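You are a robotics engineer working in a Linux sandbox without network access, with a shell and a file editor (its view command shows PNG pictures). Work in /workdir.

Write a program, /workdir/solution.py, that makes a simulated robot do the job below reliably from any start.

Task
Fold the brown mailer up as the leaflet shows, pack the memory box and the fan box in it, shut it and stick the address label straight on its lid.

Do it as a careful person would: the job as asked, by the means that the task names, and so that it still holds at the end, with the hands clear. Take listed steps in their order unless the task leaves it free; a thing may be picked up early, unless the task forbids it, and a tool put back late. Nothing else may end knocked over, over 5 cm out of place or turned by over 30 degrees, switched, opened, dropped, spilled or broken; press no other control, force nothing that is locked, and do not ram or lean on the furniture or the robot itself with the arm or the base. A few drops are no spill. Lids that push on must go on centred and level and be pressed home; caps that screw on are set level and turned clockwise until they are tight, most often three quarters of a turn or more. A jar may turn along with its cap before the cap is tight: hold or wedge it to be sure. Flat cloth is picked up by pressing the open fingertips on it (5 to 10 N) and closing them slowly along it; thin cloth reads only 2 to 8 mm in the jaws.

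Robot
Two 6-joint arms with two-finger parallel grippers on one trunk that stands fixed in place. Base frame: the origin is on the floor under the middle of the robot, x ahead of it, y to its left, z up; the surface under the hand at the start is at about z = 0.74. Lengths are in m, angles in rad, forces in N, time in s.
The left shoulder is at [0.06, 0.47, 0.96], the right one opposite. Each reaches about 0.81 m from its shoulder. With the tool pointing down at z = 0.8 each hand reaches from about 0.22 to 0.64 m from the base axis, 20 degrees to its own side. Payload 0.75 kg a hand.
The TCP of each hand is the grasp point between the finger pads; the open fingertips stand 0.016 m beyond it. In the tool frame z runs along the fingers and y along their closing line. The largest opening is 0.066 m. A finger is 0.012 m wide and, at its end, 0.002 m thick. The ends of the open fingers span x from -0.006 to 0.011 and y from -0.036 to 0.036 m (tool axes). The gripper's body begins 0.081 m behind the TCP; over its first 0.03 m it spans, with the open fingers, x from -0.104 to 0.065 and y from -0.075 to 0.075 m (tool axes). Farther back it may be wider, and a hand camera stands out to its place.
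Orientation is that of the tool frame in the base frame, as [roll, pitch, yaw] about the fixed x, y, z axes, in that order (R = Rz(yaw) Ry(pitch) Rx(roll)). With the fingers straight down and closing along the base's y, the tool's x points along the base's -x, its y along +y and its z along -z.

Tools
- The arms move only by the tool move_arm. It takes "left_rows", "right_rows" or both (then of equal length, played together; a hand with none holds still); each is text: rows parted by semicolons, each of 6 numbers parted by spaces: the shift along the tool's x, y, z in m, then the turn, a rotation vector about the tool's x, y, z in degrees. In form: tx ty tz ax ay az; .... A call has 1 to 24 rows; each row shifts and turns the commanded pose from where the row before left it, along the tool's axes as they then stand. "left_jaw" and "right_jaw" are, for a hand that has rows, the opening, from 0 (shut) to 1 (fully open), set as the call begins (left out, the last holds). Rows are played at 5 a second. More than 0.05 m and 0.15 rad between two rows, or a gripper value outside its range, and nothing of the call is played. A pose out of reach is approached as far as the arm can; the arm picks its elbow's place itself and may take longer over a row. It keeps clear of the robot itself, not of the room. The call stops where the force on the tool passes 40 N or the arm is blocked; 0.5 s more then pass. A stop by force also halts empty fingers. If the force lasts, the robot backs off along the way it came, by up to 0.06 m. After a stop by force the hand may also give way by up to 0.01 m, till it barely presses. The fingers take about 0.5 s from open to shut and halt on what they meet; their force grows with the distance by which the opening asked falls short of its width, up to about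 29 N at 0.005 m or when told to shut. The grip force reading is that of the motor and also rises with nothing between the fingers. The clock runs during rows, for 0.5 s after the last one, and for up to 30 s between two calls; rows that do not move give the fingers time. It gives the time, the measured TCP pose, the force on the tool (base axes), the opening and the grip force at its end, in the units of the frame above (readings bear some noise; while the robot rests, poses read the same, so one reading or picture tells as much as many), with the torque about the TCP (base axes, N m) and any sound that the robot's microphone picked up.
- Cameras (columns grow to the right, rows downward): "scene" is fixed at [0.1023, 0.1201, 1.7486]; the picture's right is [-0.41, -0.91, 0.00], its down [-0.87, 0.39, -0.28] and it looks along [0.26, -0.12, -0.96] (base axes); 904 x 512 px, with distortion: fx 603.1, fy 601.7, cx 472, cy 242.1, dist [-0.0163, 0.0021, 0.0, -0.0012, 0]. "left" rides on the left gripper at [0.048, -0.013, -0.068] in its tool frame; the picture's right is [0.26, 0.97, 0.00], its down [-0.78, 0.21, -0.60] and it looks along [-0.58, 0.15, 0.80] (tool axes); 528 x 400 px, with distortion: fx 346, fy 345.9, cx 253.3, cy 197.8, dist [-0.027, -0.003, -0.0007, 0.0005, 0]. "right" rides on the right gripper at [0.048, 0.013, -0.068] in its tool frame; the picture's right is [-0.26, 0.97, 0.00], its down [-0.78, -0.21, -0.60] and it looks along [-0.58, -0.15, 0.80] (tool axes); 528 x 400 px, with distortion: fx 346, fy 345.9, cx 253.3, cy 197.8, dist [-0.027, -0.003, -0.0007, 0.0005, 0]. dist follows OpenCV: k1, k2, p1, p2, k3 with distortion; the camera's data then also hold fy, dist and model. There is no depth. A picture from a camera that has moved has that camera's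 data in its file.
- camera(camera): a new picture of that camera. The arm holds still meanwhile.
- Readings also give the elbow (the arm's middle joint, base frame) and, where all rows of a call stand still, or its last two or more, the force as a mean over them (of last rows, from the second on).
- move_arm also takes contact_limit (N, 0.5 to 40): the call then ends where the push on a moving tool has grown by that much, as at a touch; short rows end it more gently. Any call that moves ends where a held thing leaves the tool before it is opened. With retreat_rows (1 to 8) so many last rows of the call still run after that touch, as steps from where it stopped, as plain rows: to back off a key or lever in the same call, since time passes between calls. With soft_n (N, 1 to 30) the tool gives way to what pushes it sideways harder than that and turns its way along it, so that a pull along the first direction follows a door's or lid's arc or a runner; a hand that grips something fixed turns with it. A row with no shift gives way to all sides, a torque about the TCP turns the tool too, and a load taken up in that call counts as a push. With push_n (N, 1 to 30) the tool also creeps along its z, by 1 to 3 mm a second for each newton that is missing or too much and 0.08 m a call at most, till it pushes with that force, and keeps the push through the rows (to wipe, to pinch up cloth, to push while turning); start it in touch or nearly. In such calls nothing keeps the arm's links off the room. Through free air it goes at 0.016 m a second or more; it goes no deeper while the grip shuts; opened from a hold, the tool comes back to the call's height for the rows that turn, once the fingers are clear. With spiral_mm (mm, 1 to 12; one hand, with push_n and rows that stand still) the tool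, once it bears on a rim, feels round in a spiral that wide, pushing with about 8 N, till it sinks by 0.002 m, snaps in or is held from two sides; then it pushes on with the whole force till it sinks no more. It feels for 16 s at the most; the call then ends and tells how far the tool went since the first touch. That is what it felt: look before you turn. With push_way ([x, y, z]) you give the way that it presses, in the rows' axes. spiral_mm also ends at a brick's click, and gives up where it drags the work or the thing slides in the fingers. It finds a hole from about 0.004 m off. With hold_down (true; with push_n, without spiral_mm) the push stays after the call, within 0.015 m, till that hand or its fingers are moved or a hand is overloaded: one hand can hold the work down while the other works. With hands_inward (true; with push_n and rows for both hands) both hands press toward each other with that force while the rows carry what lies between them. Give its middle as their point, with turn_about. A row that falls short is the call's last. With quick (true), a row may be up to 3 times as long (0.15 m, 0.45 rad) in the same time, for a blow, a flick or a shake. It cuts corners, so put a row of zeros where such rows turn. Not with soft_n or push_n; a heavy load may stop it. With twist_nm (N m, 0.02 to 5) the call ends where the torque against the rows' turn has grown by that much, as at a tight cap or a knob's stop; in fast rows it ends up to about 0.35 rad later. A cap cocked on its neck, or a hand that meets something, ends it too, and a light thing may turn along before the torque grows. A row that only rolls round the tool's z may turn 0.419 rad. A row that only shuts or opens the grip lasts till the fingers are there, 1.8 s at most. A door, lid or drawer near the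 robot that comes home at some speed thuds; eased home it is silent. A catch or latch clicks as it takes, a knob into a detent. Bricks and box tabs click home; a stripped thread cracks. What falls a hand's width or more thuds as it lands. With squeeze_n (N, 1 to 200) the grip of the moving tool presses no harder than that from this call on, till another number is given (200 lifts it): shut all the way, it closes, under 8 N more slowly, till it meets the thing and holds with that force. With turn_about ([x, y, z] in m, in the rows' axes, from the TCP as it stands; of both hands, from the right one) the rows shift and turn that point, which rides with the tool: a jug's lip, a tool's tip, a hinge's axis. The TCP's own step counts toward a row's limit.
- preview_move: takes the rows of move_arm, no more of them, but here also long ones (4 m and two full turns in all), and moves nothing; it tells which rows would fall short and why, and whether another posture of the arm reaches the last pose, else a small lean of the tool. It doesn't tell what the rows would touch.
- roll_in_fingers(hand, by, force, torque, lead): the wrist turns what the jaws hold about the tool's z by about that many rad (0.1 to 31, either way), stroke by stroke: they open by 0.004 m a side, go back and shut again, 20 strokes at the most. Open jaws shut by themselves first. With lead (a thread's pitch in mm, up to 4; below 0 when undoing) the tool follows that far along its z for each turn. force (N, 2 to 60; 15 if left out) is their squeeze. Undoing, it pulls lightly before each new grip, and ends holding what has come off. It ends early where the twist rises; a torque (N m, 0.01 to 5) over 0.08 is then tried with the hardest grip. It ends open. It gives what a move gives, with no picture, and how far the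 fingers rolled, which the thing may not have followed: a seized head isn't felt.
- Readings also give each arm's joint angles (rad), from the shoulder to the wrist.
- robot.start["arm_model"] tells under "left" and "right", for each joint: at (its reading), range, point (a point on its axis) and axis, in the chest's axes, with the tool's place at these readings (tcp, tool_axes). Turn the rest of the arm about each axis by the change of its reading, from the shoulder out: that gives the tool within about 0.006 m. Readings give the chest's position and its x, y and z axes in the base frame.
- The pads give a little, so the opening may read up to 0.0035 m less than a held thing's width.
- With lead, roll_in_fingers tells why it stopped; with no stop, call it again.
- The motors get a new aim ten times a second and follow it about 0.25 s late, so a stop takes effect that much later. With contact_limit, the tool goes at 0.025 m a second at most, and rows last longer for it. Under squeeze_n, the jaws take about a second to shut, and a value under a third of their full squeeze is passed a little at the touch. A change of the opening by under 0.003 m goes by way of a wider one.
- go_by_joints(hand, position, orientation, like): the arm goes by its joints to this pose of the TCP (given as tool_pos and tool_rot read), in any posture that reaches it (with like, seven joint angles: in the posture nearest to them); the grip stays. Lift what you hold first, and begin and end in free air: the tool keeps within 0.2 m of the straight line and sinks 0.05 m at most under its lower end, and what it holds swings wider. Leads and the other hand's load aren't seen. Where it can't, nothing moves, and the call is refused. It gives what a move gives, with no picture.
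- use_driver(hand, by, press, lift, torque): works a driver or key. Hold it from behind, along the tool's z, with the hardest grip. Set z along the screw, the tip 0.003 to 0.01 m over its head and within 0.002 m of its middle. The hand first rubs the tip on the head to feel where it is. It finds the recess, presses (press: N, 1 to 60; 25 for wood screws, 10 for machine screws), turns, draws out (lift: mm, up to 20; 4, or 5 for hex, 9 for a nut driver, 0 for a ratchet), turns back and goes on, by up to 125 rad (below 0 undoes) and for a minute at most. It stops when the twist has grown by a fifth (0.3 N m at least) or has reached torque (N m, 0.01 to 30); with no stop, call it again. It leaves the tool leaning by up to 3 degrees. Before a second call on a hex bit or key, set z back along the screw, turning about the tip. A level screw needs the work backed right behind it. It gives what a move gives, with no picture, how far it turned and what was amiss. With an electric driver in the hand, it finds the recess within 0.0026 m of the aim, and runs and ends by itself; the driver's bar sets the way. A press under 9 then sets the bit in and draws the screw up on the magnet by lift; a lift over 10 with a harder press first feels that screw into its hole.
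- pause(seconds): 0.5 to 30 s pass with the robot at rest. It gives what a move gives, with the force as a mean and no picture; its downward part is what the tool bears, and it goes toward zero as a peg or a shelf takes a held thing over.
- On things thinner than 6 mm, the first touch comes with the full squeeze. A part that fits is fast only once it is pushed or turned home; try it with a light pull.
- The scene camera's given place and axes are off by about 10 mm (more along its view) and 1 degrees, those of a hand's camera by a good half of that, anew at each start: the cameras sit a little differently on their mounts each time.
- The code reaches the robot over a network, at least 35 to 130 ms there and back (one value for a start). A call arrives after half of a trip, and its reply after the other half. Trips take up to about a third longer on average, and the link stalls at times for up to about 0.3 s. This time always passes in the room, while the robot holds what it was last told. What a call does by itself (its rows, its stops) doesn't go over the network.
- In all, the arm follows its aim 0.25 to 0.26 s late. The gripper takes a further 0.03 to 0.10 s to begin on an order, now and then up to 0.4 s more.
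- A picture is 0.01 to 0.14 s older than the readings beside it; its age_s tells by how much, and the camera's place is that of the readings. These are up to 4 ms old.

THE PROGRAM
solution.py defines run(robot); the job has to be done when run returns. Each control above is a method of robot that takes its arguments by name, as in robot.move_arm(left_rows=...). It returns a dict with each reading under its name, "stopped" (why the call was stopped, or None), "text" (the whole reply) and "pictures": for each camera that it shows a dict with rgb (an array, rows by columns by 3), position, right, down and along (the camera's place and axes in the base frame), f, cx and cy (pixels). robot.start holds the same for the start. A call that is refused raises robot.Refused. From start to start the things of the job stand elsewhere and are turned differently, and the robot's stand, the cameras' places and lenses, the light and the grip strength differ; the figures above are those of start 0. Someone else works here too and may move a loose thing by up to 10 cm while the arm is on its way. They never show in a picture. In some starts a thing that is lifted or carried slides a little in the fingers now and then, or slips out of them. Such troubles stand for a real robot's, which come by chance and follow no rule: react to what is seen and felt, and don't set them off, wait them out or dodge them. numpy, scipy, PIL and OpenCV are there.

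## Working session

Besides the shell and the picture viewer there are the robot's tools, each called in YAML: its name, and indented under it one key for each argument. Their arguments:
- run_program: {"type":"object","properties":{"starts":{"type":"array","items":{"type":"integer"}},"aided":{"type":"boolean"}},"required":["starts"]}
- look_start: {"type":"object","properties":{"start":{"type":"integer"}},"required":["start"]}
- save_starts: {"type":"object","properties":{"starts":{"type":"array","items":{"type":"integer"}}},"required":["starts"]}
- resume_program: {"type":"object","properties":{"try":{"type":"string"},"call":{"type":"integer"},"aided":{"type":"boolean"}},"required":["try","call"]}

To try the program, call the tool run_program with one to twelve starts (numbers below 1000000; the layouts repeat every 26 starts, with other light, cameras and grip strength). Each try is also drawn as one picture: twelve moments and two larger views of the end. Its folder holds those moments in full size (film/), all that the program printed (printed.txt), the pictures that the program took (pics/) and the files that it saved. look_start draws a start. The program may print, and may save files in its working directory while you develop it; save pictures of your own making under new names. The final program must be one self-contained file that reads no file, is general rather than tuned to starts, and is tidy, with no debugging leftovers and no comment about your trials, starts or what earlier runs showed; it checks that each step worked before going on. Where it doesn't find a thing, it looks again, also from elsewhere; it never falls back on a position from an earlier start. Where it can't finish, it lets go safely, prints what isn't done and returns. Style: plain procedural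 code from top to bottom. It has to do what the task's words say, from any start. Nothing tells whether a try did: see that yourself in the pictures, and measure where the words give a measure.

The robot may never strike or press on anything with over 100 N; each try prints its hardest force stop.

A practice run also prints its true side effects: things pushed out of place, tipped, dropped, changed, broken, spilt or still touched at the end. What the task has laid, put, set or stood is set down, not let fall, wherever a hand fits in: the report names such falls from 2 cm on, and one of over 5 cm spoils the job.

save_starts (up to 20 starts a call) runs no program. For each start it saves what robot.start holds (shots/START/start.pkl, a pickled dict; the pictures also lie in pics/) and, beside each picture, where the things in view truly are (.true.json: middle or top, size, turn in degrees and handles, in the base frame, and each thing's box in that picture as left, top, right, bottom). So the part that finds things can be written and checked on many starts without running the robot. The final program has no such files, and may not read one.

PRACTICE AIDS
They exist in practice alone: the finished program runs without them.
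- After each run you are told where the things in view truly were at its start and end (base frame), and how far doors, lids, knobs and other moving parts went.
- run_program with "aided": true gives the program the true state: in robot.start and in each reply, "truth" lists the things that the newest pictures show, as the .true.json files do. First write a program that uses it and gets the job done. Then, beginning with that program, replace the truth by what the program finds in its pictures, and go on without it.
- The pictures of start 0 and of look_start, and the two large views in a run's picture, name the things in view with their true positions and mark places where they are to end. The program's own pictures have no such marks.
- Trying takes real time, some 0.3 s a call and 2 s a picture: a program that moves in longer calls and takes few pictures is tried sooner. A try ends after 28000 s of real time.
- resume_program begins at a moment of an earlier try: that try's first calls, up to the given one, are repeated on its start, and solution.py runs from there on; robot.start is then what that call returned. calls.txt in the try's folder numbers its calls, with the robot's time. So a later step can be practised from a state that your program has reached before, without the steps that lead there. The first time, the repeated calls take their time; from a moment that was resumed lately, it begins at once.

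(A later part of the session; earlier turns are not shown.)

run_program:
  starts: [181,168,179,158,183,185,186,187,188,189,190,195]
  aided: true

```text
start 181: the program ran to its end; ended at 1689 s after 862 calls; force stops 0; side effects: none; picture: runs/076_start181/film.png
truly, at the start (base frame, m): brown mailer middle [0.404, 0.244, 0.741], turned -95.0 degrees; memory box middle [0.479, -0.156, 0.748], turned 93.0 degrees; brown mailer inside top [0.408, 0.244, 0.743], turned -95.0 degrees; fan box middle [0.366, -0.147, 0.751], turned 158.0 degrees; address label middle [0.394, -0.305, 0.815], turned -93.0 degrees; brown mailer front wall middle [0.314, 0.251, 0.741], turned to 0.0 degrees (shut 90.0, open 0.0); brown mailer right front ear middle [0.306, 0.137, 0.741], turned to -0.0 degrees (shut 90.0, open 0.0); brown mailer right outer wall middle [0.393, 0.117, 0.741], turned to -0.0 degrees (shut 90.0, open 0.0); label feeder middle [0.42, -0.306, 0.777], turned -93.0 degrees; brown mailer back wall middle [0.494, 0.236, 0.741], turned to -0.0 degrees (shut 90.0, open 0.0); brown mailer right wall top middle [0.39, 0.08, 0.741], turned to 0.0 degrees (shut 90.0, open 0.0); brown mailer left front ear middle [0.325, 0.366, 0.741], turned to -0.0 degrees (shut 90.0, open 0.0); brown mailer right back ear middle [0.483, 0.122, 0.741], turned to 0.0 degrees (shut 90.0, open 0.0); brown mailer left outer wall middle [0.415, 0.371, 0.741], turned to -0.0 degrees (shut 90.0, open 0.0); brown mailer right inner wall middle [0.387, 0.043, 0.741], turned to 0.0 degrees (shut 90.0, open 0.0); brown mailer left back ear middle [0.502, 0.351, 0.741], turned to 0.0 degrees (shut 90.0, open 0.0)
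truly, at the end (base frame, m): address label middle [0.395, 0.149, 0.809], turned -73.0 degrees; brown mailer lid middle [0.388, 0.167, 0.807], turned to 91.9 degrees (shut 90.0, open 0.0); brown mailer left wall top middle [0.362, 0.254, 0.809], turned to 91.8 degrees (shut 90.0, open 0.0); brown mailer right wall top middle [0.412, 0.08, 0.809], turned to 94.0 degrees (shut 90.0, open 0.0); brown mailer front wall middle [0.33, 0.151, 0.775], turned to 85.0 degrees (shut 90.0, open 0.0); brown mailer tuck flap middle [0.336, 0.152, 0.774], turned to 87.6 degrees (shut 90.0, open 0.0); label feeder middle [0.42, -0.306, 0.777], turned -93.0 degrees; brown mailer left lid wing middle [0.367, 0.244, 0.782], turned to 95.0 degrees (shut 90.0, open 0.0); brown mailer right lid wing middle [0.411, 0.091, 0.782], turned to 93.8 degrees (shut 90.0, open 0.0); brown mailer back wall middle [0.441, 0.183, 0.776], turned to 90.5 degrees (shut 90.0, open 0.0); brown mailer left front ear middle [0.329, 0.244, 0.776], turned to 89.5 degrees (shut 90.0, open 0.0); brown mailer left inner wall middle [0.363, 0.25, 0.776], turned to 87.6 degrees (shut 90.0, open 0.0); brown mailer right front ear middle [0.379, 0.071, 0.776], turned to 89.5 degrees (shut 90.0, open 0.0); brown mailer left outer wall middle [0.361, 0.257, 0.776], turned to 89.6 degrees (shut 90.0, open 0.0); brown mailer right inner wall middle [0.411, 0.084, 0.776], turned to 85.4 degrees (shut 90.0, open 0.0); brown mailer right outer wall middle [0.413, 0.077, 0.776], turned to 89.6 degrees (shut 90.0, open 0.0)
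truly, parts that move: brown mailer front wall turns from 90 (shut) to 0 (open) degrees: 0 at the start, 0 to 145.1 on the way, 85 at the end; brown mailer right front ear turns from 90 (shut) to 0 (open) degrees: -0 at the start, -19.4 to 149.4 on the way, 89.5 at the end; brown mailer right outer wall turns from 90 (shut) to 0 (open) degrees: -0 at the start, -6.1 to 90.6 on the way, 89.6 at the end; brown mailer back wall turns from 90 (shut) to 0 (open) degrees: -0 at the start, -0.1 to 144 on the way, 90.5 at the end; brown mailer right wall top turns from 90 (shut) to 0 (open) degrees: 0 at the start, -0.6 to 94.8 on the way, 94 at the end; brown mailer left front ear turns from 90 (shut) to 0 (open) degrees: -0 at the start, -19.4 to 137.9 on the way, 89.5 at the end; brown mailer right back ear turns from 90 (shut) to 0 (open) degrees: 0 at the start, -17.6 to 139.5 on the way, 89.5 at the end; brown mailer left outer wall turns from 90 (shut) to 0 (open) degrees: -0 at the start, -0.1 to 90.4 on the way, 89.6 at the end

start 168: the program ran to its end; ended at 1614 s after 817 calls; force stops 0; side effects: none; picture: runs/076_start168/film.png
truly, at the start (base frame, m): brown mailer middle [0.314, 0.224, 0.741], turned -87.0 degrees; memory box middle [0.409, -0.04, 0.748], turned -161.0 degrees; brown mailer inside top [0.318, 0.224, 0.743], turned -87.0 degrees; fan box middle [0.406, -0.139, 0.751], turned -8.0 degrees; address label middle [0.331, -0.268, 0.815], turned -101.0 degrees; brown mailer right outer wall middle [0.321, 0.096, 0.741], turned to -0.0 degrees (shut 90.0, open 0.0); label feeder middle [0.356, -0.272, 0.777], turned -101.0 degrees; brown mailer right wall top middle [0.323, 0.059, 0.741], turned to 0.0 degrees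 (shut 90.0, open 0.0); brown mailer right front ear middle [0.231, 0.104, 0.741], turned to -0.0 degrees (shut 90.0, open 0.0); brown mailer right back ear middle [0.409, 0.114, 0.741], turned to 0.0 degrees (shut 90.0, open 0.0); brown mailer front wall middle [0.224, 0.219, 0.741], turned to -0.0 degrees (shut 90.0, open 0.0); brown mailer back wall middle [0.405, 0.229, 0.741], turned to -0.0 degrees (shut 90.0, open 0.0); brown mailer right inner wall middle [0.325, 0.022, 0.741], turned to 0.0 degrees (shut 90.0, open 0.0); brown mailer right lid wing middle [0.499, 0.126, 0.741], turned to 0.0 degrees (shut 90.0, open 0.0); brown mailer lid middle [0.493, 0.233, 0.741], turned to -0.0 degrees (shut 90.0, open 0.0); brown mailer left outer wall middle [0.307, 0.351, 0.741], turned to -0.0 degrees (shut 90.0, open 0.0)
truly, at the end (base frame, m): brown mailer middle [0.386, 0.161, 0.741], turned -73.0 degrees; address label middle [0.387, 0.141, 0.81], turned -72.0 degrees; brown mailer lid middle [0.386, 0.161, 0.807], turned to 91.3 degrees (shut 90.0, open 0.0); brown mailer right wall top middle [0.412, 0.075, 0.809], turned to 93.6 degrees (shut 90.0, open 0.0); brown mailer left wall top middle [0.36, 0.248, 0.809], turned to 92.6 degrees (shut 90.0, open 0.0); label feeder middle [0.356, -0.272, 0.777], turned -101.0 degrees; brown mailer tuck flap middle [0.334, 0.146, 0.774], turned to 88.2 degrees (shut 90.0, open 0.0); brown mailer front wall middle [0.329, 0.144, 0.775], turned to 85.2 degrees (shut 90.0, open 0.0); brown mailer right lid wing middle [0.41, 0.085, 0.782], turned to 94.8 degrees (shut 90.0, open 0.0); brown mailer back wall middle [0.44, 0.177, 0.776], turned to 91.1 degrees (shut 90.0, open 0.0); brown mailer right inner wall middle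 [0.411, 0.078, 0.776], turned to 85.8 degrees (shut 90.0, open 0.0); brown mailer right front ear middle [0.379, 0.065, 0.776], turned to 89.5 degrees (shut 90.0, open 0.0); brown mailer left lid wing middle [0.364, 0.24, 0.782], turned to 90.2 degrees (shut 90.0, open 0.0); brown mailer right outer wall middle [0.413, 0.072, 0.776], turned to 89.6 degrees (shut 90.0, open 0.0); brown mailer left inner wall middle [0.362, 0.244, 0.776], turned to 86.8 degrees (shut 90.0, open 0.0); brown mailer left front ear middle [0.328, 0.238, 0.776], turned to 89.5 degrees (shut 90.0, open 0.0)
truly, parts that move: brown mailer right outer wall turns from 90 (shut) to 0 (open) degrees: -0 at the start, -8.4 to 90.4 on the way, 89.6 at the end; brown mailer right wall top turns from 90 (shut) to 0 (open) degrees: 0 at the start, -0.4 to 98.2 on the way, 93.6 at the end; brown mailer right front ear turns from 90 (shut) to 0 (open) degrees: -0 at the start, -18.4 to 147.1 on the way, 89.5 at the end; brown mailer right back ear turns from 90 (shut) to 0 (open) degrees: 0 at the start, -24.7 to 140.1 on the way, 89.5 at the end; brown mailer front wall turns from 90 (shut) to 0 (open) degrees: -0 at the start, -0 to 144.7 on the way, 85.2 at the end; brown mailer back wall turns from 90 (shut) to 0 (open) degrees: -0 at the start, -0.1 to 150.5 on the way, 91.1 at the end; brown mailer right inner wall turns from 90 (shut) to 0 (open) degrees: 0 at the start, 0 to 110.7 on the way, 85.8 at the end; brown mailer right lid wing turns from 90 (shut) to 0 (open) degrees: 0 at the start, -1.4 to 159.8 on the way, 94.8 at the end

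start 179: the program ran to its end; ended at 1602 s after 802 calls; force stops 0; side effects: none; picture: runs/076_start179/film.png
truly, at the start (base frame, m): brown mailer middle [0.391, 0.336, 0.741], turned -102.0 degrees; memory box middle [0.496, -0.046, 0.748], turned -89.0 degrees; brown mailer inside top [0.394, 0.335, 0.743], turned -102.0 degrees; fan box middle [0.394, -0.017, 0.751], turned 61.0 degrees; address label middle [0.44, -0.218, 0.815], turned -100.0 degrees; brown mailer right outer wall middle [0.365, 0.211, 0.741], turned to -0.0 degrees (shut 90.0, open 0.0); brown mailer right wall top middle [0.357, 0.174, 0.741], turned to 0.0 degrees (shut 90.0, open 0.0); brown mailer right back ear middle [0.455, 0.205, 0.741], turned to 0.0 degrees (shut 90.0, open 0.0); brown mailer right front ear middle [0.28, 0.241, 0.741], turned to -0.0 degrees (shut 90.0, open 0.0); brown mailer back wall middle [0.479, 0.318, 0.741], turned to -0.0 degrees (shut 90.0, open 0.0); brown mailer front wall middle [0.302, 0.354, 0.741], turned to 0.0 degrees (shut 90.0, open 0.0); brown mailer right inner wall middle [0.35, 0.138, 0.741], turned to 0.0 degrees (shut 90.0, open 0.0); brown mailer right lid wing middle [0.545, 0.195, 0.741], turned to 0.0 degrees (shut 90.0, open 0.0); brown mailer lid middle [0.566, 0.3, 0.741], turned to -0.0 degrees (shut 90.0, open 0.0); brown mailer left outer wall middle [0.416, 0.461, 0.741], turned to -0.0 degrees (shut 90.0, open 0.0); brown mailer left back ear middle [0.501, 0.431, 0.741], turned to 0.0 degrees (shut 90.0, open 0.0)
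truly, at the end (base frame, m): address label middle [0.39, 0.143, 0.809], turned -75.0 degrees; brown mailer lid middle [0.383, 0.165, 0.807], turned to 93.5 degrees (shut 90.0, open 0.0); brown mailer right wall top middle [0.405, 0.077, 0.809], turned to 94.3 degrees (shut 90.0, open 0.0); brown mailer front wall middle [0.323, 0.147, 0.775], turned to 85.3 degrees (shut 90.0, open 0.0); brown mailer tuck flap middle [0.329, 0.149, 0.774], turned to 85.8 degrees (shut 90.0, open 0.0); brown mailer right lid wing middle [0.407, 0.086, 0.782], turned to 90.0 degrees (shut 90.0, open 0.0); brown mailer right front ear middle [0.372, 0.068, 0.776], turned to 89.5 degrees (shut 90.0, open 0.0); brown mailer left wall top middle [0.355, 0.25, 0.809], turned to 91.9 degrees (shut 90.0, open 0.0); brown mailer right inner wall middle [0.404, 0.081, 0.776], turned to 85.1 degrees (shut 90.0, open 0.0); brown mailer right outer wall middle [0.406, 0.074, 0.776], turned to 89.6 degrees (shut 90.0, open 0.0); brown mailer back wall middle [0.435, 0.18, 0.776], turned to 88.9 degrees (shut 90.0, open 0.0); brown mailer left lid wing middle [0.361, 0.242, 0.782], turned to 94.3 degrees (shut 90.0, open 0.0); brown mailer left front ear middle [0.322, 0.241, 0.776], turned to 89.5 degrees (shut 90.0, open 0.0); brown mailer left inner wall middle [0.356, 0.247, 0.776], turned to 87.5 degrees (shut 90.0, open 0.0); brown mailer left outer wall middle [0.354, 0.254, 0.776], turned to 89.6 degrees (shut 90.0, open 0.0); label feeder middle [0.465, -0.223, 0.777], turned -100.0 degrees
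truly, parts that move: brown mailer right outer wall turns from 90 (shut) to 0 (open) degrees: -0 at the start, -4.7 to 90.4 on the way, 89.6 at the end; brown mailer right wall top turns from 90 (shut) to 0 (open) degrees: 0 at the start, -0.5 to 94.9 on the way, 94.3 at the end; brown mailer right back ear turns from 90 (shut) to 0 (open) degrees: 0 at the start, -16.7 to 143.5 on the way, 89.5 at the end; brown mailer right front ear turns from 90 (shut) to 0 (open) degrees: -0 at the start, -23.5 to 147.4 on the way, 89.5 at the end; brown mailer back wall turns from 90 (shut) to 0 (open) degrees: -0 at the start, -0.1 to 143.7 on the way, 88.9 at the end; brown mailer front wall turns from 90 (shut) to 0 (open) degrees: 0 at the start, 0 to 146.6 on the way, 85.3 at the end; brown mailer right inner wall turns from 90 (shut) to 0 (open) degrees: 0 at the start, 0 to 111 on the way, 85.1 at the end; brown mailer right lid wing turns from 90 (shut) to 0 (open) degrees: 0 at the start, -1.5 to 160.8 on the way, 90 at the end

start 158: the program ran to its end; ended at 1585 s after 816 calls; force stops 0; side effects: none; picture: runs/076_start158/film.png
truly, at the start (base frame, m): brown mailer middle [0.467, 0.465, 0.741], turned -115.0 degrees; memory box middle [0.49, 0.183, 0.748], turned 59.0 degrees; brown mailer inside top [0.471, 0.463, 0.743], turned -115.0 degrees; fan box middle [0.455, 0.036, 0.751], turned 28.0 degrees; address label middle [0.409, -0.125, 0.815], turned -90.0 degrees; brown mailer right front ear middle [0.338, 0.398, 0.741], turned to -0.0 degrees (shut 90.0, open 0.0); label feeder middle [0.435, -0.125, 0.777], turned -90.0 degrees; brown mailer right wall top middle [0.398, 0.315, 0.741], turned to 0.0 degrees (shut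 90.0, open 0.0); brown mailer right outer wall middle [0.414, 0.349, 0.741], turned to -0.0 degrees (shut 90.0, open 0.0); brown mailer right inner wall middle [0.382, 0.282, 0.741], turned to 0.0 degrees (shut 90.0, open 0.0); brown mailer front wall middle [0.385, 0.503, 0.741], turned to 0.0 degrees (shut 90.0, open 0.0); brown mailer right back ear middle [0.5, 0.323, 0.741], turned to 0.0 degrees (shut 90.0, open 0.0); brown mailer back wall middle [0.549, 0.426, 0.741], turned to -0.0 degrees (shut 90.0, open 0.0); brown mailer right lid wing middle [0.585, 0.292, 0.741], turned to 0.0 degrees (shut 90.0, open 0.0); brown mailer left front ear middle [0.435, 0.607, 0.741], turned to -0.0 degrees (shut 90.0, open 0.0); brown mailer left outer wall middle [0.521, 0.58, 0.741], turned to -0.0 degrees (shut 90.0, open 0.0)
truly, at the end (base frame, m): brown mailer middle [0.4, 0.176, 0.741], turned -75.0 degrees; address label middle [0.409, 0.155, 0.809], turned -74.0 degrees; brown mailer lid middle [0.4, 0.176, 0.807], turned to 91.4 degrees (shut 90.0, open 0.0); brown mailer right wall top middle [0.424, 0.089, 0.809], turned to 93.3 degrees (shut 90.0, open 0.0); brown mailer left wall top middle [0.376, 0.263, 0.809], turned to 92.6 degrees (shut 90.0, open 0.0); brown mailer back wall middle [0.454, 0.191, 0.776], turned to 91.0 degrees (shut 90.0, open 0.0); brown mailer right lid wing middle [0.423, 0.098, 0.782], turned to 92.0 degrees (shut 90.0, open 0.0); brown mailer left lid wing middle [0.38, 0.254, 0.782], turned to 93.8 degrees (shut 90.0, open 0.0); brown mailer tuck flap middle [0.348, 0.162, 0.774], turned to 88.1 degrees (shut 90.0, open 0.0); brown mailer front wall middle [0.343, 0.161, 0.775], turned to 86.4 degrees (shut 90.0, open 0.0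); brown mailer right inner wall middle [0.423, 0.093, 0.776], turned to 86.0 degrees (shut 90.0, open 0.0); brown mailer right outer wall middle [0.425, 0.086, 0.776], turned to 89.6 degrees (shut 90.0, open 0.0); brown mailer left inner wall middle [0.377, 0.26, 0.776], turned to 86.8 degrees (shut 90.0, open 0.0); brown mailer left outer wall middle [0.375, 0.266, 0.776], turned to 89.6 degrees (shut 90.0, open 0.0); brown mailer right front ear middle [0.391, 0.08, 0.776], turned to 89.5 degrees (shut 90.0, open 0.0); label feeder middle [0.435, -0.125, 0.777], turned -90.0 degrees
truly, parts that move: brown mailer right front ear turns from 90 (shut) to 0 (open) degrees: -0 at the start, -24 to 147.3 on the way, 89.5 at the end; brown mailer right wall top turns from 90 (shut) to 0 (open) degrees: 0 at the start, -0.6 to 98.1 on the way, 93.3 at the end; brown mailer right outer wall turns from 90 (shut) to 0 (open) degrees: -0 at the start, -9 to 90.4 on the way, 89.6 at the end; brown mailer right inner wall turns from 90 (shut) to 0 (open) degrees: 0 at the start, 0 to 110 on the way, 86 at the end; brown mailer front wall turns from 90 (shut) to 0 (open) degrees: 0 at the start, 0 to 146.8 on the way, 86.4 at the end; brown mailer right back ear turns from 90 (shut) to 0 (open) degrees: 0 at the start, -27.6 to 145.8 on the way, 89.5 at the end; brown mailer back wall turns from 90 (shut) to 0 (open) degrees: -0 at the start, -0.1 to 151.4 on the way, 91 at the end; brown mailer right lid wing turns from 90 (shut) to 0 (open) degrees: 0 at the start, 0 to 161.6 on the way, 92 at the end

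start 183: the program ran to its end; ended at 1705 s after 852 calls; force stops 0; side effects: none; picture: runs/076_start183/film.png
truly, at the start (base frame, m): brown mailer middle [0.364, 0.248, 0.741], turned -72.0 degrees; memory box middle [0.339, -0.088, 0.748], turned -10.0 degrees; brown mailer inside top [0.368, 0.249, 0.743], turned -72.0 degrees; fan box middle [0.404, -0.174, 0.751], turned 10.0 degrees; address label middle [0.389, -0.307, 0.815], turned -99.0 degrees; brown mailer right front ear middle [0.316, 0.11, 0.741], turned to -0.0 degrees (shut 90.0, open 0.0); brown mailer right outer wall middle [0.404, 0.127, 0.741], turned to -0.0 degrees (shut 90.0, open 0.0); brown mailer front wall middle [0.278, 0.219, 0.741], turned to 0.0 degrees (shut 90.0, open 0.0); mailer leaflet middle [0.603, -0.157, 0.873], turned -88.0 degrees; brown mailer right wall top middle [0.416, 0.091, 0.741], turned to 0.0 degrees (shut 90.0, open 0.0); label feeder middle [0.414, -0.311, 0.777], turned -99.0 degrees; brown mailer right inner wall middle [0.428, 0.056, 0.741], turned to 0.0 degrees (shut 90.0, open 0.0); brown mailer right back ear middle [0.485, 0.167, 0.741], turned to 0.0 degrees (shut 90.0, open 0.0); brown mailer back wall middle [0.45, 0.276, 0.741], turned to -0.0 degrees (shut 90.0, open 0.0); brown mailer left front ear middle [0.243, 0.329, 0.741], turned to -0.0 degrees (shut 90.0, open 0.0); brown mailer left outer wall middle [0.323, 0.369, 0.741], turned to -0.0 degrees (shut 90.0, open 0.0)
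truly, at the end (base frame, m): address label middle [0.403, 0.156, 0.809], turned -75.0 degrees; brown mailer lid middle [0.401, 0.175, 0.807], turned to 93.7 degrees (shut 90.0, open 0.0); brown mailer right wall top middle [0.422, 0.088, 0.809], turned to 94.6 degrees (shut 90.0, open 0.0); brown mailer left wall top middle [0.373, 0.262, 0.809], turned to 91.9 degrees (shut 90.0, open 0.0); brown mailer right lid wing middle [0.423, 0.099, 0.782], turned to 95.5 degrees (shut 90.0, open 0.0); brown mailer tuck flap middle [0.347, 0.16, 0.774], turned to 85.6 degrees (shut 90.0, open 0.0); brown mailer front wall middle [0.341, 0.159, 0.775], turned to 85.3 degrees (shut 90.0, open 0.0); brown mailer back wall middle [0.453, 0.19, 0.776], turned to 88.7 degrees (shut 90.0, open 0.0); brown mailer right inner wall middle [0.421, 0.091, 0.775], turned to 84.7 degrees (shut 90.0, open 0.0); brown mailer right front ear middle [0.389, 0.079, 0.776], turned to 89.5 degrees (shut 90.0, open 0.0); brown mailer right outer wall middle [0.423, 0.085, 0.776], turned to 89.6 degrees (shut 90.0, open 0.0); brown mailer left lid wing middle [0.38, 0.252, 0.782], turned to 95.6 degrees (shut 90.0, open 0.0); label feeder middle [0.414, -0.311, 0.777], turned -99.0 degrees; brown mailer left inner wall middle [0.374, 0.258, 0.776], turned to 87.5 degrees (shut 90.0, open 0.0); brown mailer left front ear middle [0.341, 0.252, 0.776], turned to 89.5 degrees (shut 90.0, open 0.0); brown mailer left outer wall middle [0.372, 0.265, 0.776], turned to 89.6 degrees (shut 90.0, open 0.0)
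truly, parts that move: brown mailer right front ear turns from 90 (shut) to 0 (open) degrees: -0 at the start, -19.6 to 149 on the way, 89.5 at the end; brown mailer right outer wall turns from 90 (shut) to 0 (open) degrees: -0 at the start, -6.6 to 90.4 on the way, 89.6 at the end; brown mailer front wall turns from 90 (shut) to 0 (open) degrees: 0 at the start, 0 to 145.2 on the way, 85.3 at the end; brown mailer right wall top turns from 90 (shut) to 0 (open) degrees: 0 at the start, -0.6 to 98.6 on the way, 94.6 at the end; brown mailer right inner wall turns from 90 (shut) to 0 (open) degrees: 0 at the start, 0 to 108.5 on the way, 84.7 at the end; brown mailer right back ear turns from 90 (shut) to 0 (open) degrees: 0 at the start, -39.5 to 145.3 on the way, 89.5 at the end; brown mailer back wall turns from 90 (shut) to 0 (open) degrees: -0 at the start, -0.1 to 151 on the way, 88.7 at the end; brown mailer left front ear turns from 90 (shut) to 0 (open) degrees: -0 at the start, -19.6 to 140.3 on the way, 89.5 at the end

start 185: the program ran to its end; ended at 1652 s after 859 calls; force stops 0; side effects: none; picture: runs/076_start185/film.png
truly, at the start (base frame, m): brown mailer middle [0.366, 0.288, 0.741], turned -98.0 degrees; memory box middle [0.394, -0.054, 0.748], turned 11.0 degrees; brown mailer inside top [0.37, 0.288, 0.743], turned -98.0 degrees; fan box middle [0.432, -0.137, 0.751], turned -2.0 degrees; address label middle [0.365, -0.246, 0.815], turned -85.0 degrees; brown mailer back wall middle [0.456, 0.276, 0.741], turned to -0.0 degrees (shut 90.0, open 0.0); brown mailer right outer wall middle [0.349, 0.162, 0.741], turned to -0.0 degrees (shut 90.0, open 0.0); brown mailer front wall middle [0.277, 0.301,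 0.741], turned to -0.0 degrees (shut 90.0, open 0.0); brown mailer right back ear middle [0.439, 0.162, 0.741], turned to 0.0 degrees (shut 90.0, open 0.0); brown mailer right front ear middle [0.262, 0.187, 0.741], turned to -0.0 degrees (shut 90.0, open 0.0); brown mailer right wall top middle [0.344, 0.125, 0.741], turned to 0.0 degrees (shut 90.0, open 0.0); brown mailer left outer wall middle [0.384, 0.415, 0.741], turned to -0.0 degrees (shut 90.0, open 0.0); brown mailer left back ear middle [0.471, 0.39, 0.741], turned to 0.0 degrees (shut 90.0, open 0.0); brown mailer lid middle [0.544, 0.264, 0.741], turned to -0.0 degrees (shut 90.0, open 0.0); brown mailer left front ear middle [0.294, 0.415, 0.741], turned to -0.0 degrees (shut 90.0, open 0.0); brown mailer right inner wall middle [0.339, 0.089, 0.741], turned to 0.0 degrees (shut 90.0, open 0.0)
truly, at the end (base frame, m): brown mailer middle [0.385, 0.176, 0.741], turned -75.0 degrees; address label middle [0.393, 0.153, 0.809], turned -75.0 degrees; brown mailer lid middle [0.39, 0.177, 0.807], turned to 95.1 degrees (shut 90.0, open 0.0); brown mailer right wall top middle [0.408, 0.089, 0.809], turned to 94.7 degrees (shut 90.0, open 0.0); brown mailer left wall top middle [0.362, 0.263, 0.809], turned to 92.3 degrees (shut 90.0, open 0.0); brown mailer right lid wing middle [0.411, 0.101, 0.782], turned to 95.3 degrees (shut 90.0, open 0.0); brown mailer tuck flap middle [0.335, 0.163, 0.774], turned to 84.0 degrees (shut 90.0, open 0.0); brown mailer front wall middle [0.328, 0.161, 0.775], turned to 85.4 degrees (shut 90.0, open 0.0); brown mailer right front ear middle [0.375, 0.08, 0.776], turned to 89.5 degrees (shut 90.0, open 0.0); brown mailer right inner wall middle [0.407, 0.093, 0.775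], turned to 84.7 degrees (shut 90.0, open 0.0); brown mailer right outer wall middle [0.409, 0.086, 0.776], turned to 89.6 degrees (shut 90.0, open 0.0); brown mailer back wall middle [0.441, 0.191, 0.776], turned to 87.2 degrees (shut 90.0, open 0.0); brown mailer right back ear middle [0.44, 0.097, 0.775], turned to 89.5 degrees (shut 90.0, open 0.0); brown mailer left lid wing middle [0.37, 0.255, 0.782], turned to 94.7 degrees (shut 90.0, open 0.0); label feeder middle [0.391, -0.244, 0.777], turned -85.0 degrees; brown mailer left inner wall middle [0.363, 0.26, 0.776], turned to 87.1 degrees (shut 90.0, open 0.0)
truly, parts that move: brown mailer back wall turns from 90 (shut) to 0 (open) degrees: -0 at the start, -0.1 to 144.1 on the way, 87.2 at the end; brown mailer right outer wall turns from 90 (shut) to 0 (open) degrees: -0 at the start, -5.2 to 90.4 on the way, 89.6 at the end; brown mailer front wall turns from 90 (shut) to 0 (open) degrees: -0 at the start, -0 to 146.1 on the way, 85.4 at the end; brown mailer right back ear turns from 90 (shut) to 0 (open) degrees: 0 at the start, -8.6 to 142.9 on the way, 89.5 at the end; brown mailer right front ear turns from 90 (shut) to 0 (open) degrees: -0 at the start, -21.8 to 152.1 on the way, 89.5 at the end; brown mailer right wall top turns from 90 (shut) to 0 (open) degrees: 0 at the start, -0.7 to 97 on the way, 94.7 at the end; brown mailer left outer wall turns from 90 (shut) to 0 (open) degrees: -0 at the start, -0.2 to 90.4 on the way, 89.6 at the end; brown mailer left back ear turns from 90 (shut) to 0 (open) degrees: 0 at the start, -17.8 to 145.2 on the way, 89.5 at the end

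start 186: the program ran to its end; ended at 1646 s after 837 calls; force stops 0; side effects: none; picture: runs/076_start186/film.png
truly, at the start (base frame, m): brown mailer middle [0.346, 0.212, 0.741], turned -74.0 degrees; memory box middle [0.476, -0.024, 0.748], turned -115.0 degrees; brown mailer inside top [0.35, 0.213, 0.743], turned -74.0 degrees; fan box middle [0.322, -0.039, 0.751], turned -88.0 degrees; address label middle [0.425, -0.197, 0.815], turned -103.0 degrees; brown mailer left back ear middle [0.399, 0.347, 0.741], turned to 0.0 degrees (shut 90.0, open 0.0); brown mailer back wall middle [0.433, 0.237, 0.741], turned to 0.0 degrees (shut 90.0, open 0.0); brown mailer left lid wing middle [0.488, 0.365, 0.742], turned to 0.0 degrees (shut 90.0, open 0.0); label feeder middle [0.451, -0.203, 0.777], turned -103.0 degrees; brown mailer left outer wall middle [0.31, 0.334, 0.742], turned to 0.0 degrees (shut 90.0, open 0.0); brown mailer lid middle [0.518, 0.262, 0.742], turned to 0.0 degrees (shut 90.0, open 0.0); brown mailer left wall top middle [0.3, 0.37, 0.742], turned to -0.0 degrees (shut 90.0, open 0.0); brown mailer right inner wall middle [0.402, 0.018, 0.742], turned to 0.0 degrees (shut 90.0, open 0.0); brown mailer left inner wall middle [0.289, 0.405, 0.742], turned to -0.0 degrees (shut 90.0, open 0.0); brown mailer right wall top middle [0.392, 0.053, 0.742], turned to -0.0 degrees (shut 90.0, open 0.0); brown mailer tuck flap middle [0.6, 0.286, 0.742], turned to -0.0 degrees (shut 90.0, open 0.0)
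truly, at the end (base frame, m): brown mailer middle [0.387, 0.161, 0.741], turned -75.0 degrees; address label middle [0.39, 0.141, 0.809], turned -74.0 degrees; brown mailer lid middle [0.387, 0.161, 0.807], turned to 91.3 degrees (shut 90.0, open 0.0); brown mailer left wall top middle [0.363, 0.248, 0.809], turned to 92.6 degrees (shut 90.0, open 0.0); brown mailer right wall top middle [0.411, 0.074, 0.809], turned to 94.0 degrees (shut 90.0, open 0.0); brown mailer back wall middle [0.441, 0.176, 0.776], turned to 91.1 degrees (shut 90.0, open 0.0); brown mailer left lid wing middle [0.367, 0.239, 0.782], turned to 94.3 degrees (shut 90.0, open 0.0); brown mailer right lid wing middle [0.409, 0.085, 0.782], turned to 94.8 degrees (shut 90.0, open 0.0); brown mailer tuck flap middle [0.335, 0.147, 0.774], turned to 88.2 degrees (shut 90.0, open 0.0); brown mailer front wall middle [0.33, 0.145, 0.775], turned to 85.2 degrees (shut 90.0, open 0.0); brown mailer left inner wall middle [0.364, 0.244, 0.776], turned to 86.8 degrees (shut 90.0, open 0.0); brown mailer right inner wall middle [0.41, 0.078, 0.776], turned to 85.4 degrees (shut 90.0, open 0.0); brown mailer left outer wall middle [0.362, 0.251, 0.776], turned to 89.6 degrees (shut 90.0, open 0.0); brown mailer right outer wall middle [0.412, 0.071, 0.776], turned to 89.6 degrees (shut 90.0, open 0.0); brown mailer right front ear middle [0.378, 0.065, 0.776], turned to 89.5 degrees (shut 90.0, open 0.0); label feeder middle [0.45, -0.203, 0.777], turned -103.0 degrees
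truly, parts that move: brown mailer left back ear turns from 90 (shut) to 0 (open) degrees: 0 at the start, -38.4 to 145.9 on the way, 89.5 at the end; brown mailer back wall turns from 90 (shut) to 0 (open) degrees: 0 at the start, -0.1 to 150.8 on the way, 91.1 at the end; brown mailer left lid wing turns from 90 (shut) to 0 (open) degrees: 0 at the start, -0.1 to 159.5 on the way, 94.3 at the end; brown mailer left outer wall turns from 90 (shut) to 0 (open) degrees: 0 at the start, -0.4 to 90.4 on the way, 89.6 at the end; brown mailer lid turns from 90 (shut) to 0 (open) degrees: 0 at the start, -5.2 to 91.4 on the way, 91.3 at the end; brown mailer left wall top turns from 90 (shut) to 0 (open) degrees: -0 at the start, -0.9 to 95.1 on the way, 92.6 at the end; brown mailer right inner wall turns from 90 (shut) to 0 (open) degrees: 0 at the start, 0 to 109.4 on the way, 85.4 at the end; brown mailer left inner wall turns from 90 (shut) to 0 (open) degrees: -0 at the start, -0 to 110.5 on the way, 86.8 at the end

start 187: the program ran to its end; ended at 1610 s after 818 calls; force stops 0; side effects: none; picture: runs/076_start187/film.png
truly, at the start (base frame, m): brown mailer middle [0.384, 0.199, 0.741], turned -90.0 degrees; memory box middle [0.37, -0.095, 0.748], turned 172.0 degrees; brown mailer inside top [0.388, 0.199, 0.743], turned -90.0 degrees; fan box middle [0.366, -0.207, 0.751], turned -177.0 degrees; address label middle [0.323, -0.324, 0.815], turned -87.0 degrees; brown mailer right outer wall middle [0.384, 0.071, 0.741], turned to -0.0 degrees (shut 90.0, open 0.0); brown mailer right back ear middle [0.473, 0.084, 0.741], turned to 0.0 degrees (shut 90.0, open 0.0); brown mailer right wall top middle [0.384, 0.034,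 0.741], turned to 0.0 degrees (shut 90.0, open 0.0); brown mailer back wall middle [0.475, 0.199, 0.741], turned to -0.0 degrees (shut 90.0, open 0.0); brown mailer right front ear middle [0.295, 0.084, 0.741], turned to -0.0 degrees (shut 90.0, open 0.0); brown mailer front wall middle [0.294, 0.199, 0.741], turned to 0.0 degrees (shut 90.0, open 0.0); brown mailer right inner wall middle [0.384, -0.003, 0.741], turned to 0.0 degrees (shut 90.0, open 0.0); brown mailer right lid wing middle [0.563, 0.091, 0.741], turned to 0.0 degrees (shut 90.0, open 0.0); label feeder middle [0.349, -0.323, 0.777], turned -87.0 degrees; mailer leaflet middle [0.572, -0.164, 0.873], turned -92.0 degrees; brown mailer lid middle [0.563, 0.199, 0.741], turned to -0.0 degrees (shut 90.0, open 0.0)
truly, at the end (base frame, m): brown mailer middle [0.391, 0.167, 0.741], turned -72.0 degrees; address label middle [0.398, 0.144, 0.809], turned -72.0 degrees; brown mailer right wall top middle [0.419, 0.081, 0.809], turned to 94.6 degrees (shut 90.0, open 0.0); brown mailer lid middle [0.395, 0.169, 0.807], turned to 94.9 degrees (shut 90.0, open 0.0); label feeder middle [0.349, -0.323, 0.777], turned -87.0 degrees; brown mailer right lid wing middle [0.421, 0.093, 0.782], turned to 94.8 degrees (shut 90.0, open 0.0); brown mailer right inner wall middle [0.417, 0.085, 0.775], turned to 84.7 degrees (shut 90.0, open 0.0); brown mailer right outer wall middle [0.42, 0.078, 0.776], turned to 89.6 degrees (shut 90.0, open 0.0); brown mailer right front ear middle [0.386, 0.071, 0.776], turned to 89.5 degrees (shut 90.0, open 0.0); brown mailer right back ear middle [0.45, 0.092, 0.775], turned to 89.5 degrees (shut 90.0, open 0.0); brown mailer tuck flap middle [0.342, 0.152, 0.774], turned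 to 84.3 degrees (shut 90.0, open 0.0); brown mailer front wall middle [0.335, 0.149, 0.775], turned to 85.2 degrees (shut 90.0, open 0.0); brown mailer back wall middle [0.446, 0.185, 0.776], turned to 87.5 degrees (shut 90.0, open 0.0); brown mailer left wall top middle [0.363, 0.253, 0.809], turned to 92.6 degrees (shut 90.0, open 0.0); brown mailer left inner wall middle [0.365, 0.25, 0.776], turned to 86.8 degrees (shut 90.0, open 0.0); brown mailer left front ear middle [0.331, 0.243, 0.776], turned to 89.5 degrees (shut 90.0, open 0.0)
truly, parts that move: brown mailer right outer wall turns from 90 (shut) to 0 (open) degrees: -0 at the start, -5.4 to 90.4 on the way, 89.6 at the end; brown mailer right back ear turns from 90 (shut) to 0 (open) degrees: 0 at the start, -22 to 140.7 on the way, 89.5 at the end; brown mailer right wall top turns from 90 (shut) to 0 (open) degrees: 0 at the start, -0.5 to 95.4 on the way, 94.6 at the end; brown mailer back wall turns from 90 (shut) to 0 (open) degrees: -0 at the start, -0.1 to 145.7 on the way, 87.5 at the end; brown mailer right front ear turns from 90 (shut) to 0 (open) degrees: -0 at the start, -22.8 to 150.5 on the way, 89.5 at the end; brown mailer front wall turns from 90 (shut) to 0 (open) degrees: 0 at the start, 0 to 146.4 on the way, 85.2 at the end; brown mailer right inner wall turns from 90 (shut) to 0 (open) degrees: 0 at the start, 0 to 112.6 on the way, 84.7 at the end; brown mailer right lid wing turns from 90 (shut) to 0 (open) degrees: 0 at the start, 0 to 159.8 on the way, 94.8 at the end

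start 188: the program ran to its end; ended at 1619 s after 819 calls; force stops 0; side effects: none; picture: runs/076_start188/film.png
truly, at the start (base frame, m): brown mailer middle [0.408, 0.241, 0.741], turned -68.0 degrees; memory box middle [0.493, -0.076, 0.748], turned -44.0 degrees; brown mailer inside top [0.412, 0.243, 0.743], turned -68.0 degrees; fan box middle [0.365, -0.134, 0.751], turned 62.0 degrees; address label middle [0.419, -0.287, 0.815], turned -128.0 degrees; brown mailer front wall middle [0.325, 0.207, 0.741], turned to 0.0 degrees (shut 90.0, open 0.0); brown mailer right front ear middle [0.37, 0.101, 0.741], turned to -0.0 degrees (shut 90.0, open 0.0); brown mailer right outer wall middle [0.457, 0.123, 0.741], turned to -0.0 degrees (shut 90.0, open 0.0); brown mailer right inner wall middle [0.485, 0.055, 0.741], turned to 0.0 degrees (shut 90.0, open 0.0); brown mailer left front ear middle [0.282, 0.314, 0.741], turned to -0.0 degrees (shut 90.0, open 0.0); label feeder middle [0.439, -0.303, 0.777], turned -128.0 degrees; brown mailer right wall top middle [0.471, 0.089, 0.741], turned to 0.0 degrees (shut 90.0, open 0.0); brown mailer left outer wall middle [0.36, 0.359, 0.741], turned to -0.0 degrees (shut 90.0, open 0.0); brown mailer back wall middle [0.492, 0.275, 0.741], turned to -0.0 degrees (shut 90.0, open 0.0); brown mailer right back ear middle [0.534, 0.168, 0.741], turned to 0.0 degrees (shut 90.0, open 0.0); brown mailer left wall top middle [0.346, 0.394, 0.741], turned to 0.0 degrees (shut 90.0, open 0.0)
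truly, at the end (base frame, m): address label middle [0.386, 0.145, 0.809], turned -76.0 degrees; brown mailer lid middle [0.384, 0.164, 0.807], turned to 94.2 degrees (shut 90.0, open 0.0); brown mailer right wall top middle [0.403, 0.076, 0.809], turned to 94.5 degrees (shut 90.0, open 0.0); brown mailer left wall top middle [0.357, 0.25, 0.809], turned to 92.6 degrees (shut 90.0, open 0.0); brown mailer back wall middle [0.436, 0.178, 0.776], turned to 88.2 degrees (shut 90.0, open 0.0); brown mailer right lid wing middle [0.405, 0.087, 0.782], turned to 95.6 degrees (shut 90.0, open 0.0); brown mailer right back ear middle [0.434, 0.084, 0.775], turned to 89.5 degrees (shut 90.0, open 0.0); brown mailer right inner wall middle [0.402, 0.08, 0.776], turned to 84.8 degrees (shut 90.0, open 0.0); brown mailer left lid wing middle [0.365, 0.241, 0.782], turned to 96.2 degrees (shut 90.0, open 0.0); brown mailer right outer wall middle [0.404, 0.073, 0.776], turned to 89.6 degrees (shut 90.0, open 0.0); brown mailer tuck flap middle [0.33, 0.15, 0.774], turned to 85.0 degrees (shut 90.0, open 0.0); brown mailer front wall middle [0.323, 0.148, 0.775], turned to 85.3 degrees (shut 90.0, open 0.0); brown mailer right front ear middle [0.37, 0.067, 0.776], turned to 89.5 degrees (shut 90.0, open 0.0); brown mailer left back ear middle [0.389, 0.259, 0.775], turned to 89.5 degrees (shut 90.0, open 0.0); brown mailer left inner wall middle [0.358, 0.247, 0.776], turned to 86.8 degrees (shut 90.0, open 0.0); brown mailer left outer wall middle [0.356, 0.254, 0.776], turned to 89.6 degrees (shut 90.0, open 0.0)
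truly, parts that move: brown mailer front wall turns from 90 (shut) to 0 (open) degrees: 0 at the start, 0 to 145.4 on the way, 85.3 at the end; brown mailer right front ear turns from 90 (shut) to 0 (open) degrees: -0 at the start, -20.2 to 149.6 on the way, 89.5 at the end; brown mailer right outer wall turns from 90 (shut) to 0 (open) degrees: -0 at the start, -5.1 to 90.4 on the way, 89.6 at the end; brown mailer right inner wall turns from 90 (shut) to 0 (open) degrees: 0 at the start, 0 to 111 on the way, 84.8 at the end; brown mailer left front ear turns from 90 (shut) to 0 (open) degrees: -0 at the start, -20.2 to 140.3 on the way, 89.5 at the end; brown mailer right wall top turns from 90 (shut) to 0 (open) degrees: 0 at the start, -0.6 to 96.7 on the way, 94.5 at the end; brown mailer left outer wall turns from 90 (shut) to 0 (open) degrees: -0 at the start, -0.2 to 90.4 on the way, 89.6 at the end; brown mailer back wall turns from 90 (shut) to 0 (open) degrees: -0 at the start, -0.1 to 144.5 on the way, 88.2 at the end
FAILED stick_label

start 189: the program ran to its end; ended at 1592 s after 829 calls; force stops 0; side effects: none; picture: runs/076_start189/film.png
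truly, at the start (base frame, m): brown mailer middle [0.474, 0.371, 0.741], turned -47.0 degrees; memory box middle [0.388, 0.113, 0.748], turned -60.0 degrees; brown mailer inside top [0.476, 0.374, 0.743], turned -47.0 degrees; fan box middle [0.354, -0.069, 0.751], turned 174.0 degrees; address label middle [0.415, -0.206, 0.815], turned -98.0 degrees; brown mailer left front ear middle [0.33, 0.394, 0.741], turned to -0.0 degrees (shut 90.0, open 0.0); brown mailer left outer wall middle [0.386, 0.464, 0.741], turned to -0.0 degrees (shut 90.0, open 0.0); brown mailer left wall top middle [0.36, 0.491, 0.741], turned to 0.0 degrees (shut 90.0, open 0.0); brown mailer front wall middle [0.408, 0.31, 0.741], turned to 0.0 degrees (shut 90.0, open 0.0); label feeder middle [0.44, -0.21, 0.777], turned -98.0 degrees; brown mailer left inner wall middle [0.335, 0.518, 0.741], turned to 0.0 degrees (shut 90.0, open 0.0); brown mailer left back ear middle [0.459, 0.516, 0.741], turned to 0.0 degrees (shut 90.0, open 0.0); brown mailer back wall middle [0.539, 0.434, 0.741], turned to -0.0 degrees (shut 90.0, open 0.0); brown mailer right front ear middle [0.488, 0.227, 0.741], turned to -0.0 degrees (shut 90.0, open 0.0); brown mailer right outer wall middle [0.561, 0.279, 0.741], turned to -0.0 degrees (shut 90.0, open 0.0); brown mailer left lid wing middle [0.53, 0.573, 0.741], turned to 0.0 degrees (shut 90.0, open 0.0)
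truly, at the end (base frame, m): address label middle [0.394, 0.15, 0.809], turned -73.0 degrees; brown mailer lid middle [0.383, 0.169, 0.807], turned to 93.8 degrees (shut 90.0, open 0.0); brown mailer right wall top middle [0.407, 0.081, 0.809], turned to 94.7 degrees (shut 90.0, open 0.0); brown mailer left wall top middle [0.354, 0.254, 0.809], turned to 92.8 degrees (shut 90.0, open 0.0); brown mailer tuck flap middle [0.33, 0.152, 0.774], turned to 85.5 degrees (shut 90.0, open 0.0); brown mailer front wall middle [0.324, 0.15, 0.775], turned to 85.4 degrees (shut 90.0, open 0.0); brown mailer right lid wing middle [0.408, 0.093, 0.782], turned to 95.2 degrees (shut 90.0, open 0.0); brown mailer left lid wing middle [0.361, 0.246, 0.782], turned to 94.1 degrees (shut 90.0, open 0.0); brown mailer right front ear middle [0.374, 0.071, 0.776], turned to 89.5 degrees (shut 90.0, open 0.0); brown mailer right inner wall middle [0.406, 0.085, 0.775], turned to 84.7 degrees (shut 90.0, open 0.0); brown mailer back wall middle [0.435, 0.184, 0.776], turned to 88.6 degrees (shut 90.0, open 0.0); brown mailer right outer wall middle [0.408, 0.078, 0.776], turned to 89.6 degrees (shut 90.0, open 0.0); brown mailer left inner wall middle [0.355, 0.25, 0.776], turned to 86.6 degrees (shut 90.0, open 0.0); brown mailer left outer wall middle [0.353, 0.257, 0.776], turned to 89.6 degrees (shut 90.0, open 0.0); label feeder middle [0.44, -0.21, 0.777], turned -98.0 degrees; mailer leaflet middle [0.682, -0.086, 0.873], turned -93.0 degrees
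truly, parts that move: brown mailer left front ear turns from 90 (shut) to 0 (open) degrees: -0 at the start, -18.9 to 141.2 on the way, 89.5 at the end; brown mailer left outer wall turns from 90 (shut) to 0 (open) degrees: -0 at the start, -0.4 to 90.4 on the way, 89.6 at the end; brown mailer left wall top turns from 90 (shut) to 0 (open) degrees: 0 at the start, -1 to 96.8 on the way, 92.8 at the end; brown mailer front wall turns from 90 (shut) to 0 (open) degrees: 0 at the start, 0 to 144.9 on the way, 85.4 at the end; brown mailer left inner wall turns from 90 (shut) to 0 (open) degrees: 0 at the start, 0 to 110.1 on the way, 86.6 at the end; brown mailer left back ear turns from 90 (shut) to 0 (open) degrees: 0 at the start, -34.8 to 143.8 on the way, 89.5 at the end; brown mailer back wall turns from 90 (shut) to 0 (open) degrees: -0 at the start, -0.1 to 149.9 on the way, 88.6 at the end; brown mailer right front ear turns from 90 (shut) to 0 (open) degrees: -0 at the start, -18.9 to 146.4 on the way, 89.5 at the end

start 190: the program ran to its end; ended at 1636 s after 846 calls; force stops 0; side effects: none; picture: runs/076_start190/film.png
truly, at the start (base frame, m): brown mailer middle [0.467, 0.271, 0.741], turned -20.0 degrees; memory box middle [0.332, 0.123, 0.748], turned -8.0 degrees; brown mailer inside top [0.468, 0.275, 0.743], turned -20.0 degrees; fan box middle [0.409, -0.127, 0.751], turned 44.0 degrees; address label middle [0.337, -0.274, 0.815], turned -84.0 degrees; brown mailer left outer wall middle [0.347, 0.315, 0.741], turned to -0.0 degrees (shut 90.0, open 0.0); brown mailer left wall top middle [0.312, 0.327, 0.741], turned to 0.0 degrees (shut 90.0, open 0.0); brown mailer left back ear middle [0.389, 0.394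, 0.741], turned to 0.0 degrees (shut 90.0, open 0.0); brown mailer left front ear middle [0.328, 0.227, 0.741], turned to -0.0 degrees (shut 90.0, open 0.0); brown mailer left inner wall middle [0.277, 0.34, 0.741], turned to 0.0 degrees (shut 90.0, open 0.0); label feeder middle [0.363, -0.271, 0.777], turned -84.0 degrees; brown mailer back wall middle [0.498, 0.356, 0.741], turned to -0.0 degrees (shut 90.0, open 0.0); brown mailer front wall middle [0.436, 0.186, 0.741], turned to 0.0 degrees (shut 90.0, open 0.0); brown mailer left lid wing middle [0.428, 0.476, 0.741], turned to 0.0 degrees (shut 90.0, open 0.0); mailer leaflet middle [0.603, -0.134, 0.873], turned -92.0 degrees; brown mailer lid middle [0.528, 0.44, 0.741], turned to -0.0 degrees (shut 90.0, open 0.0)
truly, at the end (base frame, m): address label middle [0.397, 0.138, 0.809], turned -75.0 degrees; brown mailer lid middle [0.387, 0.156, 0.807], turned to 94.1 degrees (shut 90.0, open 0.0); brown mailer left wall top middle [0.36, 0.242, 0.809], turned to 92.1 degrees (shut 90.0, open 0.0); brown mailer right wall top middle [0.408, 0.068, 0.809], turned to 94.0 degrees (shut 90.0, open 0.0); brown mailer tuck flap middle [0.333, 0.141, 0.774], turned to 85.1 degrees (shut 90.0, open 0.0); brown mailer front wall middle [0.327, 0.14, 0.775], turned to 85.5 degrees (shut 90.0, open 0.0); brown mailer left lid wing middle [0.367, 0.233, 0.782], turned to 95.6 degrees (shut 90.0, open 0.0); brown mailer left inner wall middle [0.361, 0.239, 0.776], turned to 87.3 degrees (shut 90.0, open 0.0); brown mailer left front ear middle [0.327, 0.233, 0.776], turned to 89.5 degrees (shut 90.0, open 0.0); brown mailer back wall middle [0.439, 0.171, 0.776], turned to 88.3 degrees (shut 90.0, open 0.0); brown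 mailer right lid wing middle [0.41, 0.079, 0.782], turned to 94.4 degrees (shut 90.0, open 0.0); brown mailer left outer wall middle [0.359, 0.246, 0.776], turned to 89.6 degrees (shut 90.0, open 0.0); brown mailer left back ear middle [0.391, 0.251, 0.775], turned to 89.5 degrees (shut 90.0, open 0.0); brown mailer right inner wall middle [0.407, 0.072, 0.776], turned to 85.4 degrees (shut 90.0, open 0.0); brown mailer right front ear middle [0.375, 0.059, 0.776], turned to 89.5 degrees (shut 90.0, open 0.0); brown mailer right outer wall middle [0.409, 0.065, 0.776], turned to 89.6 degrees (shut 90.0, open 0.0)
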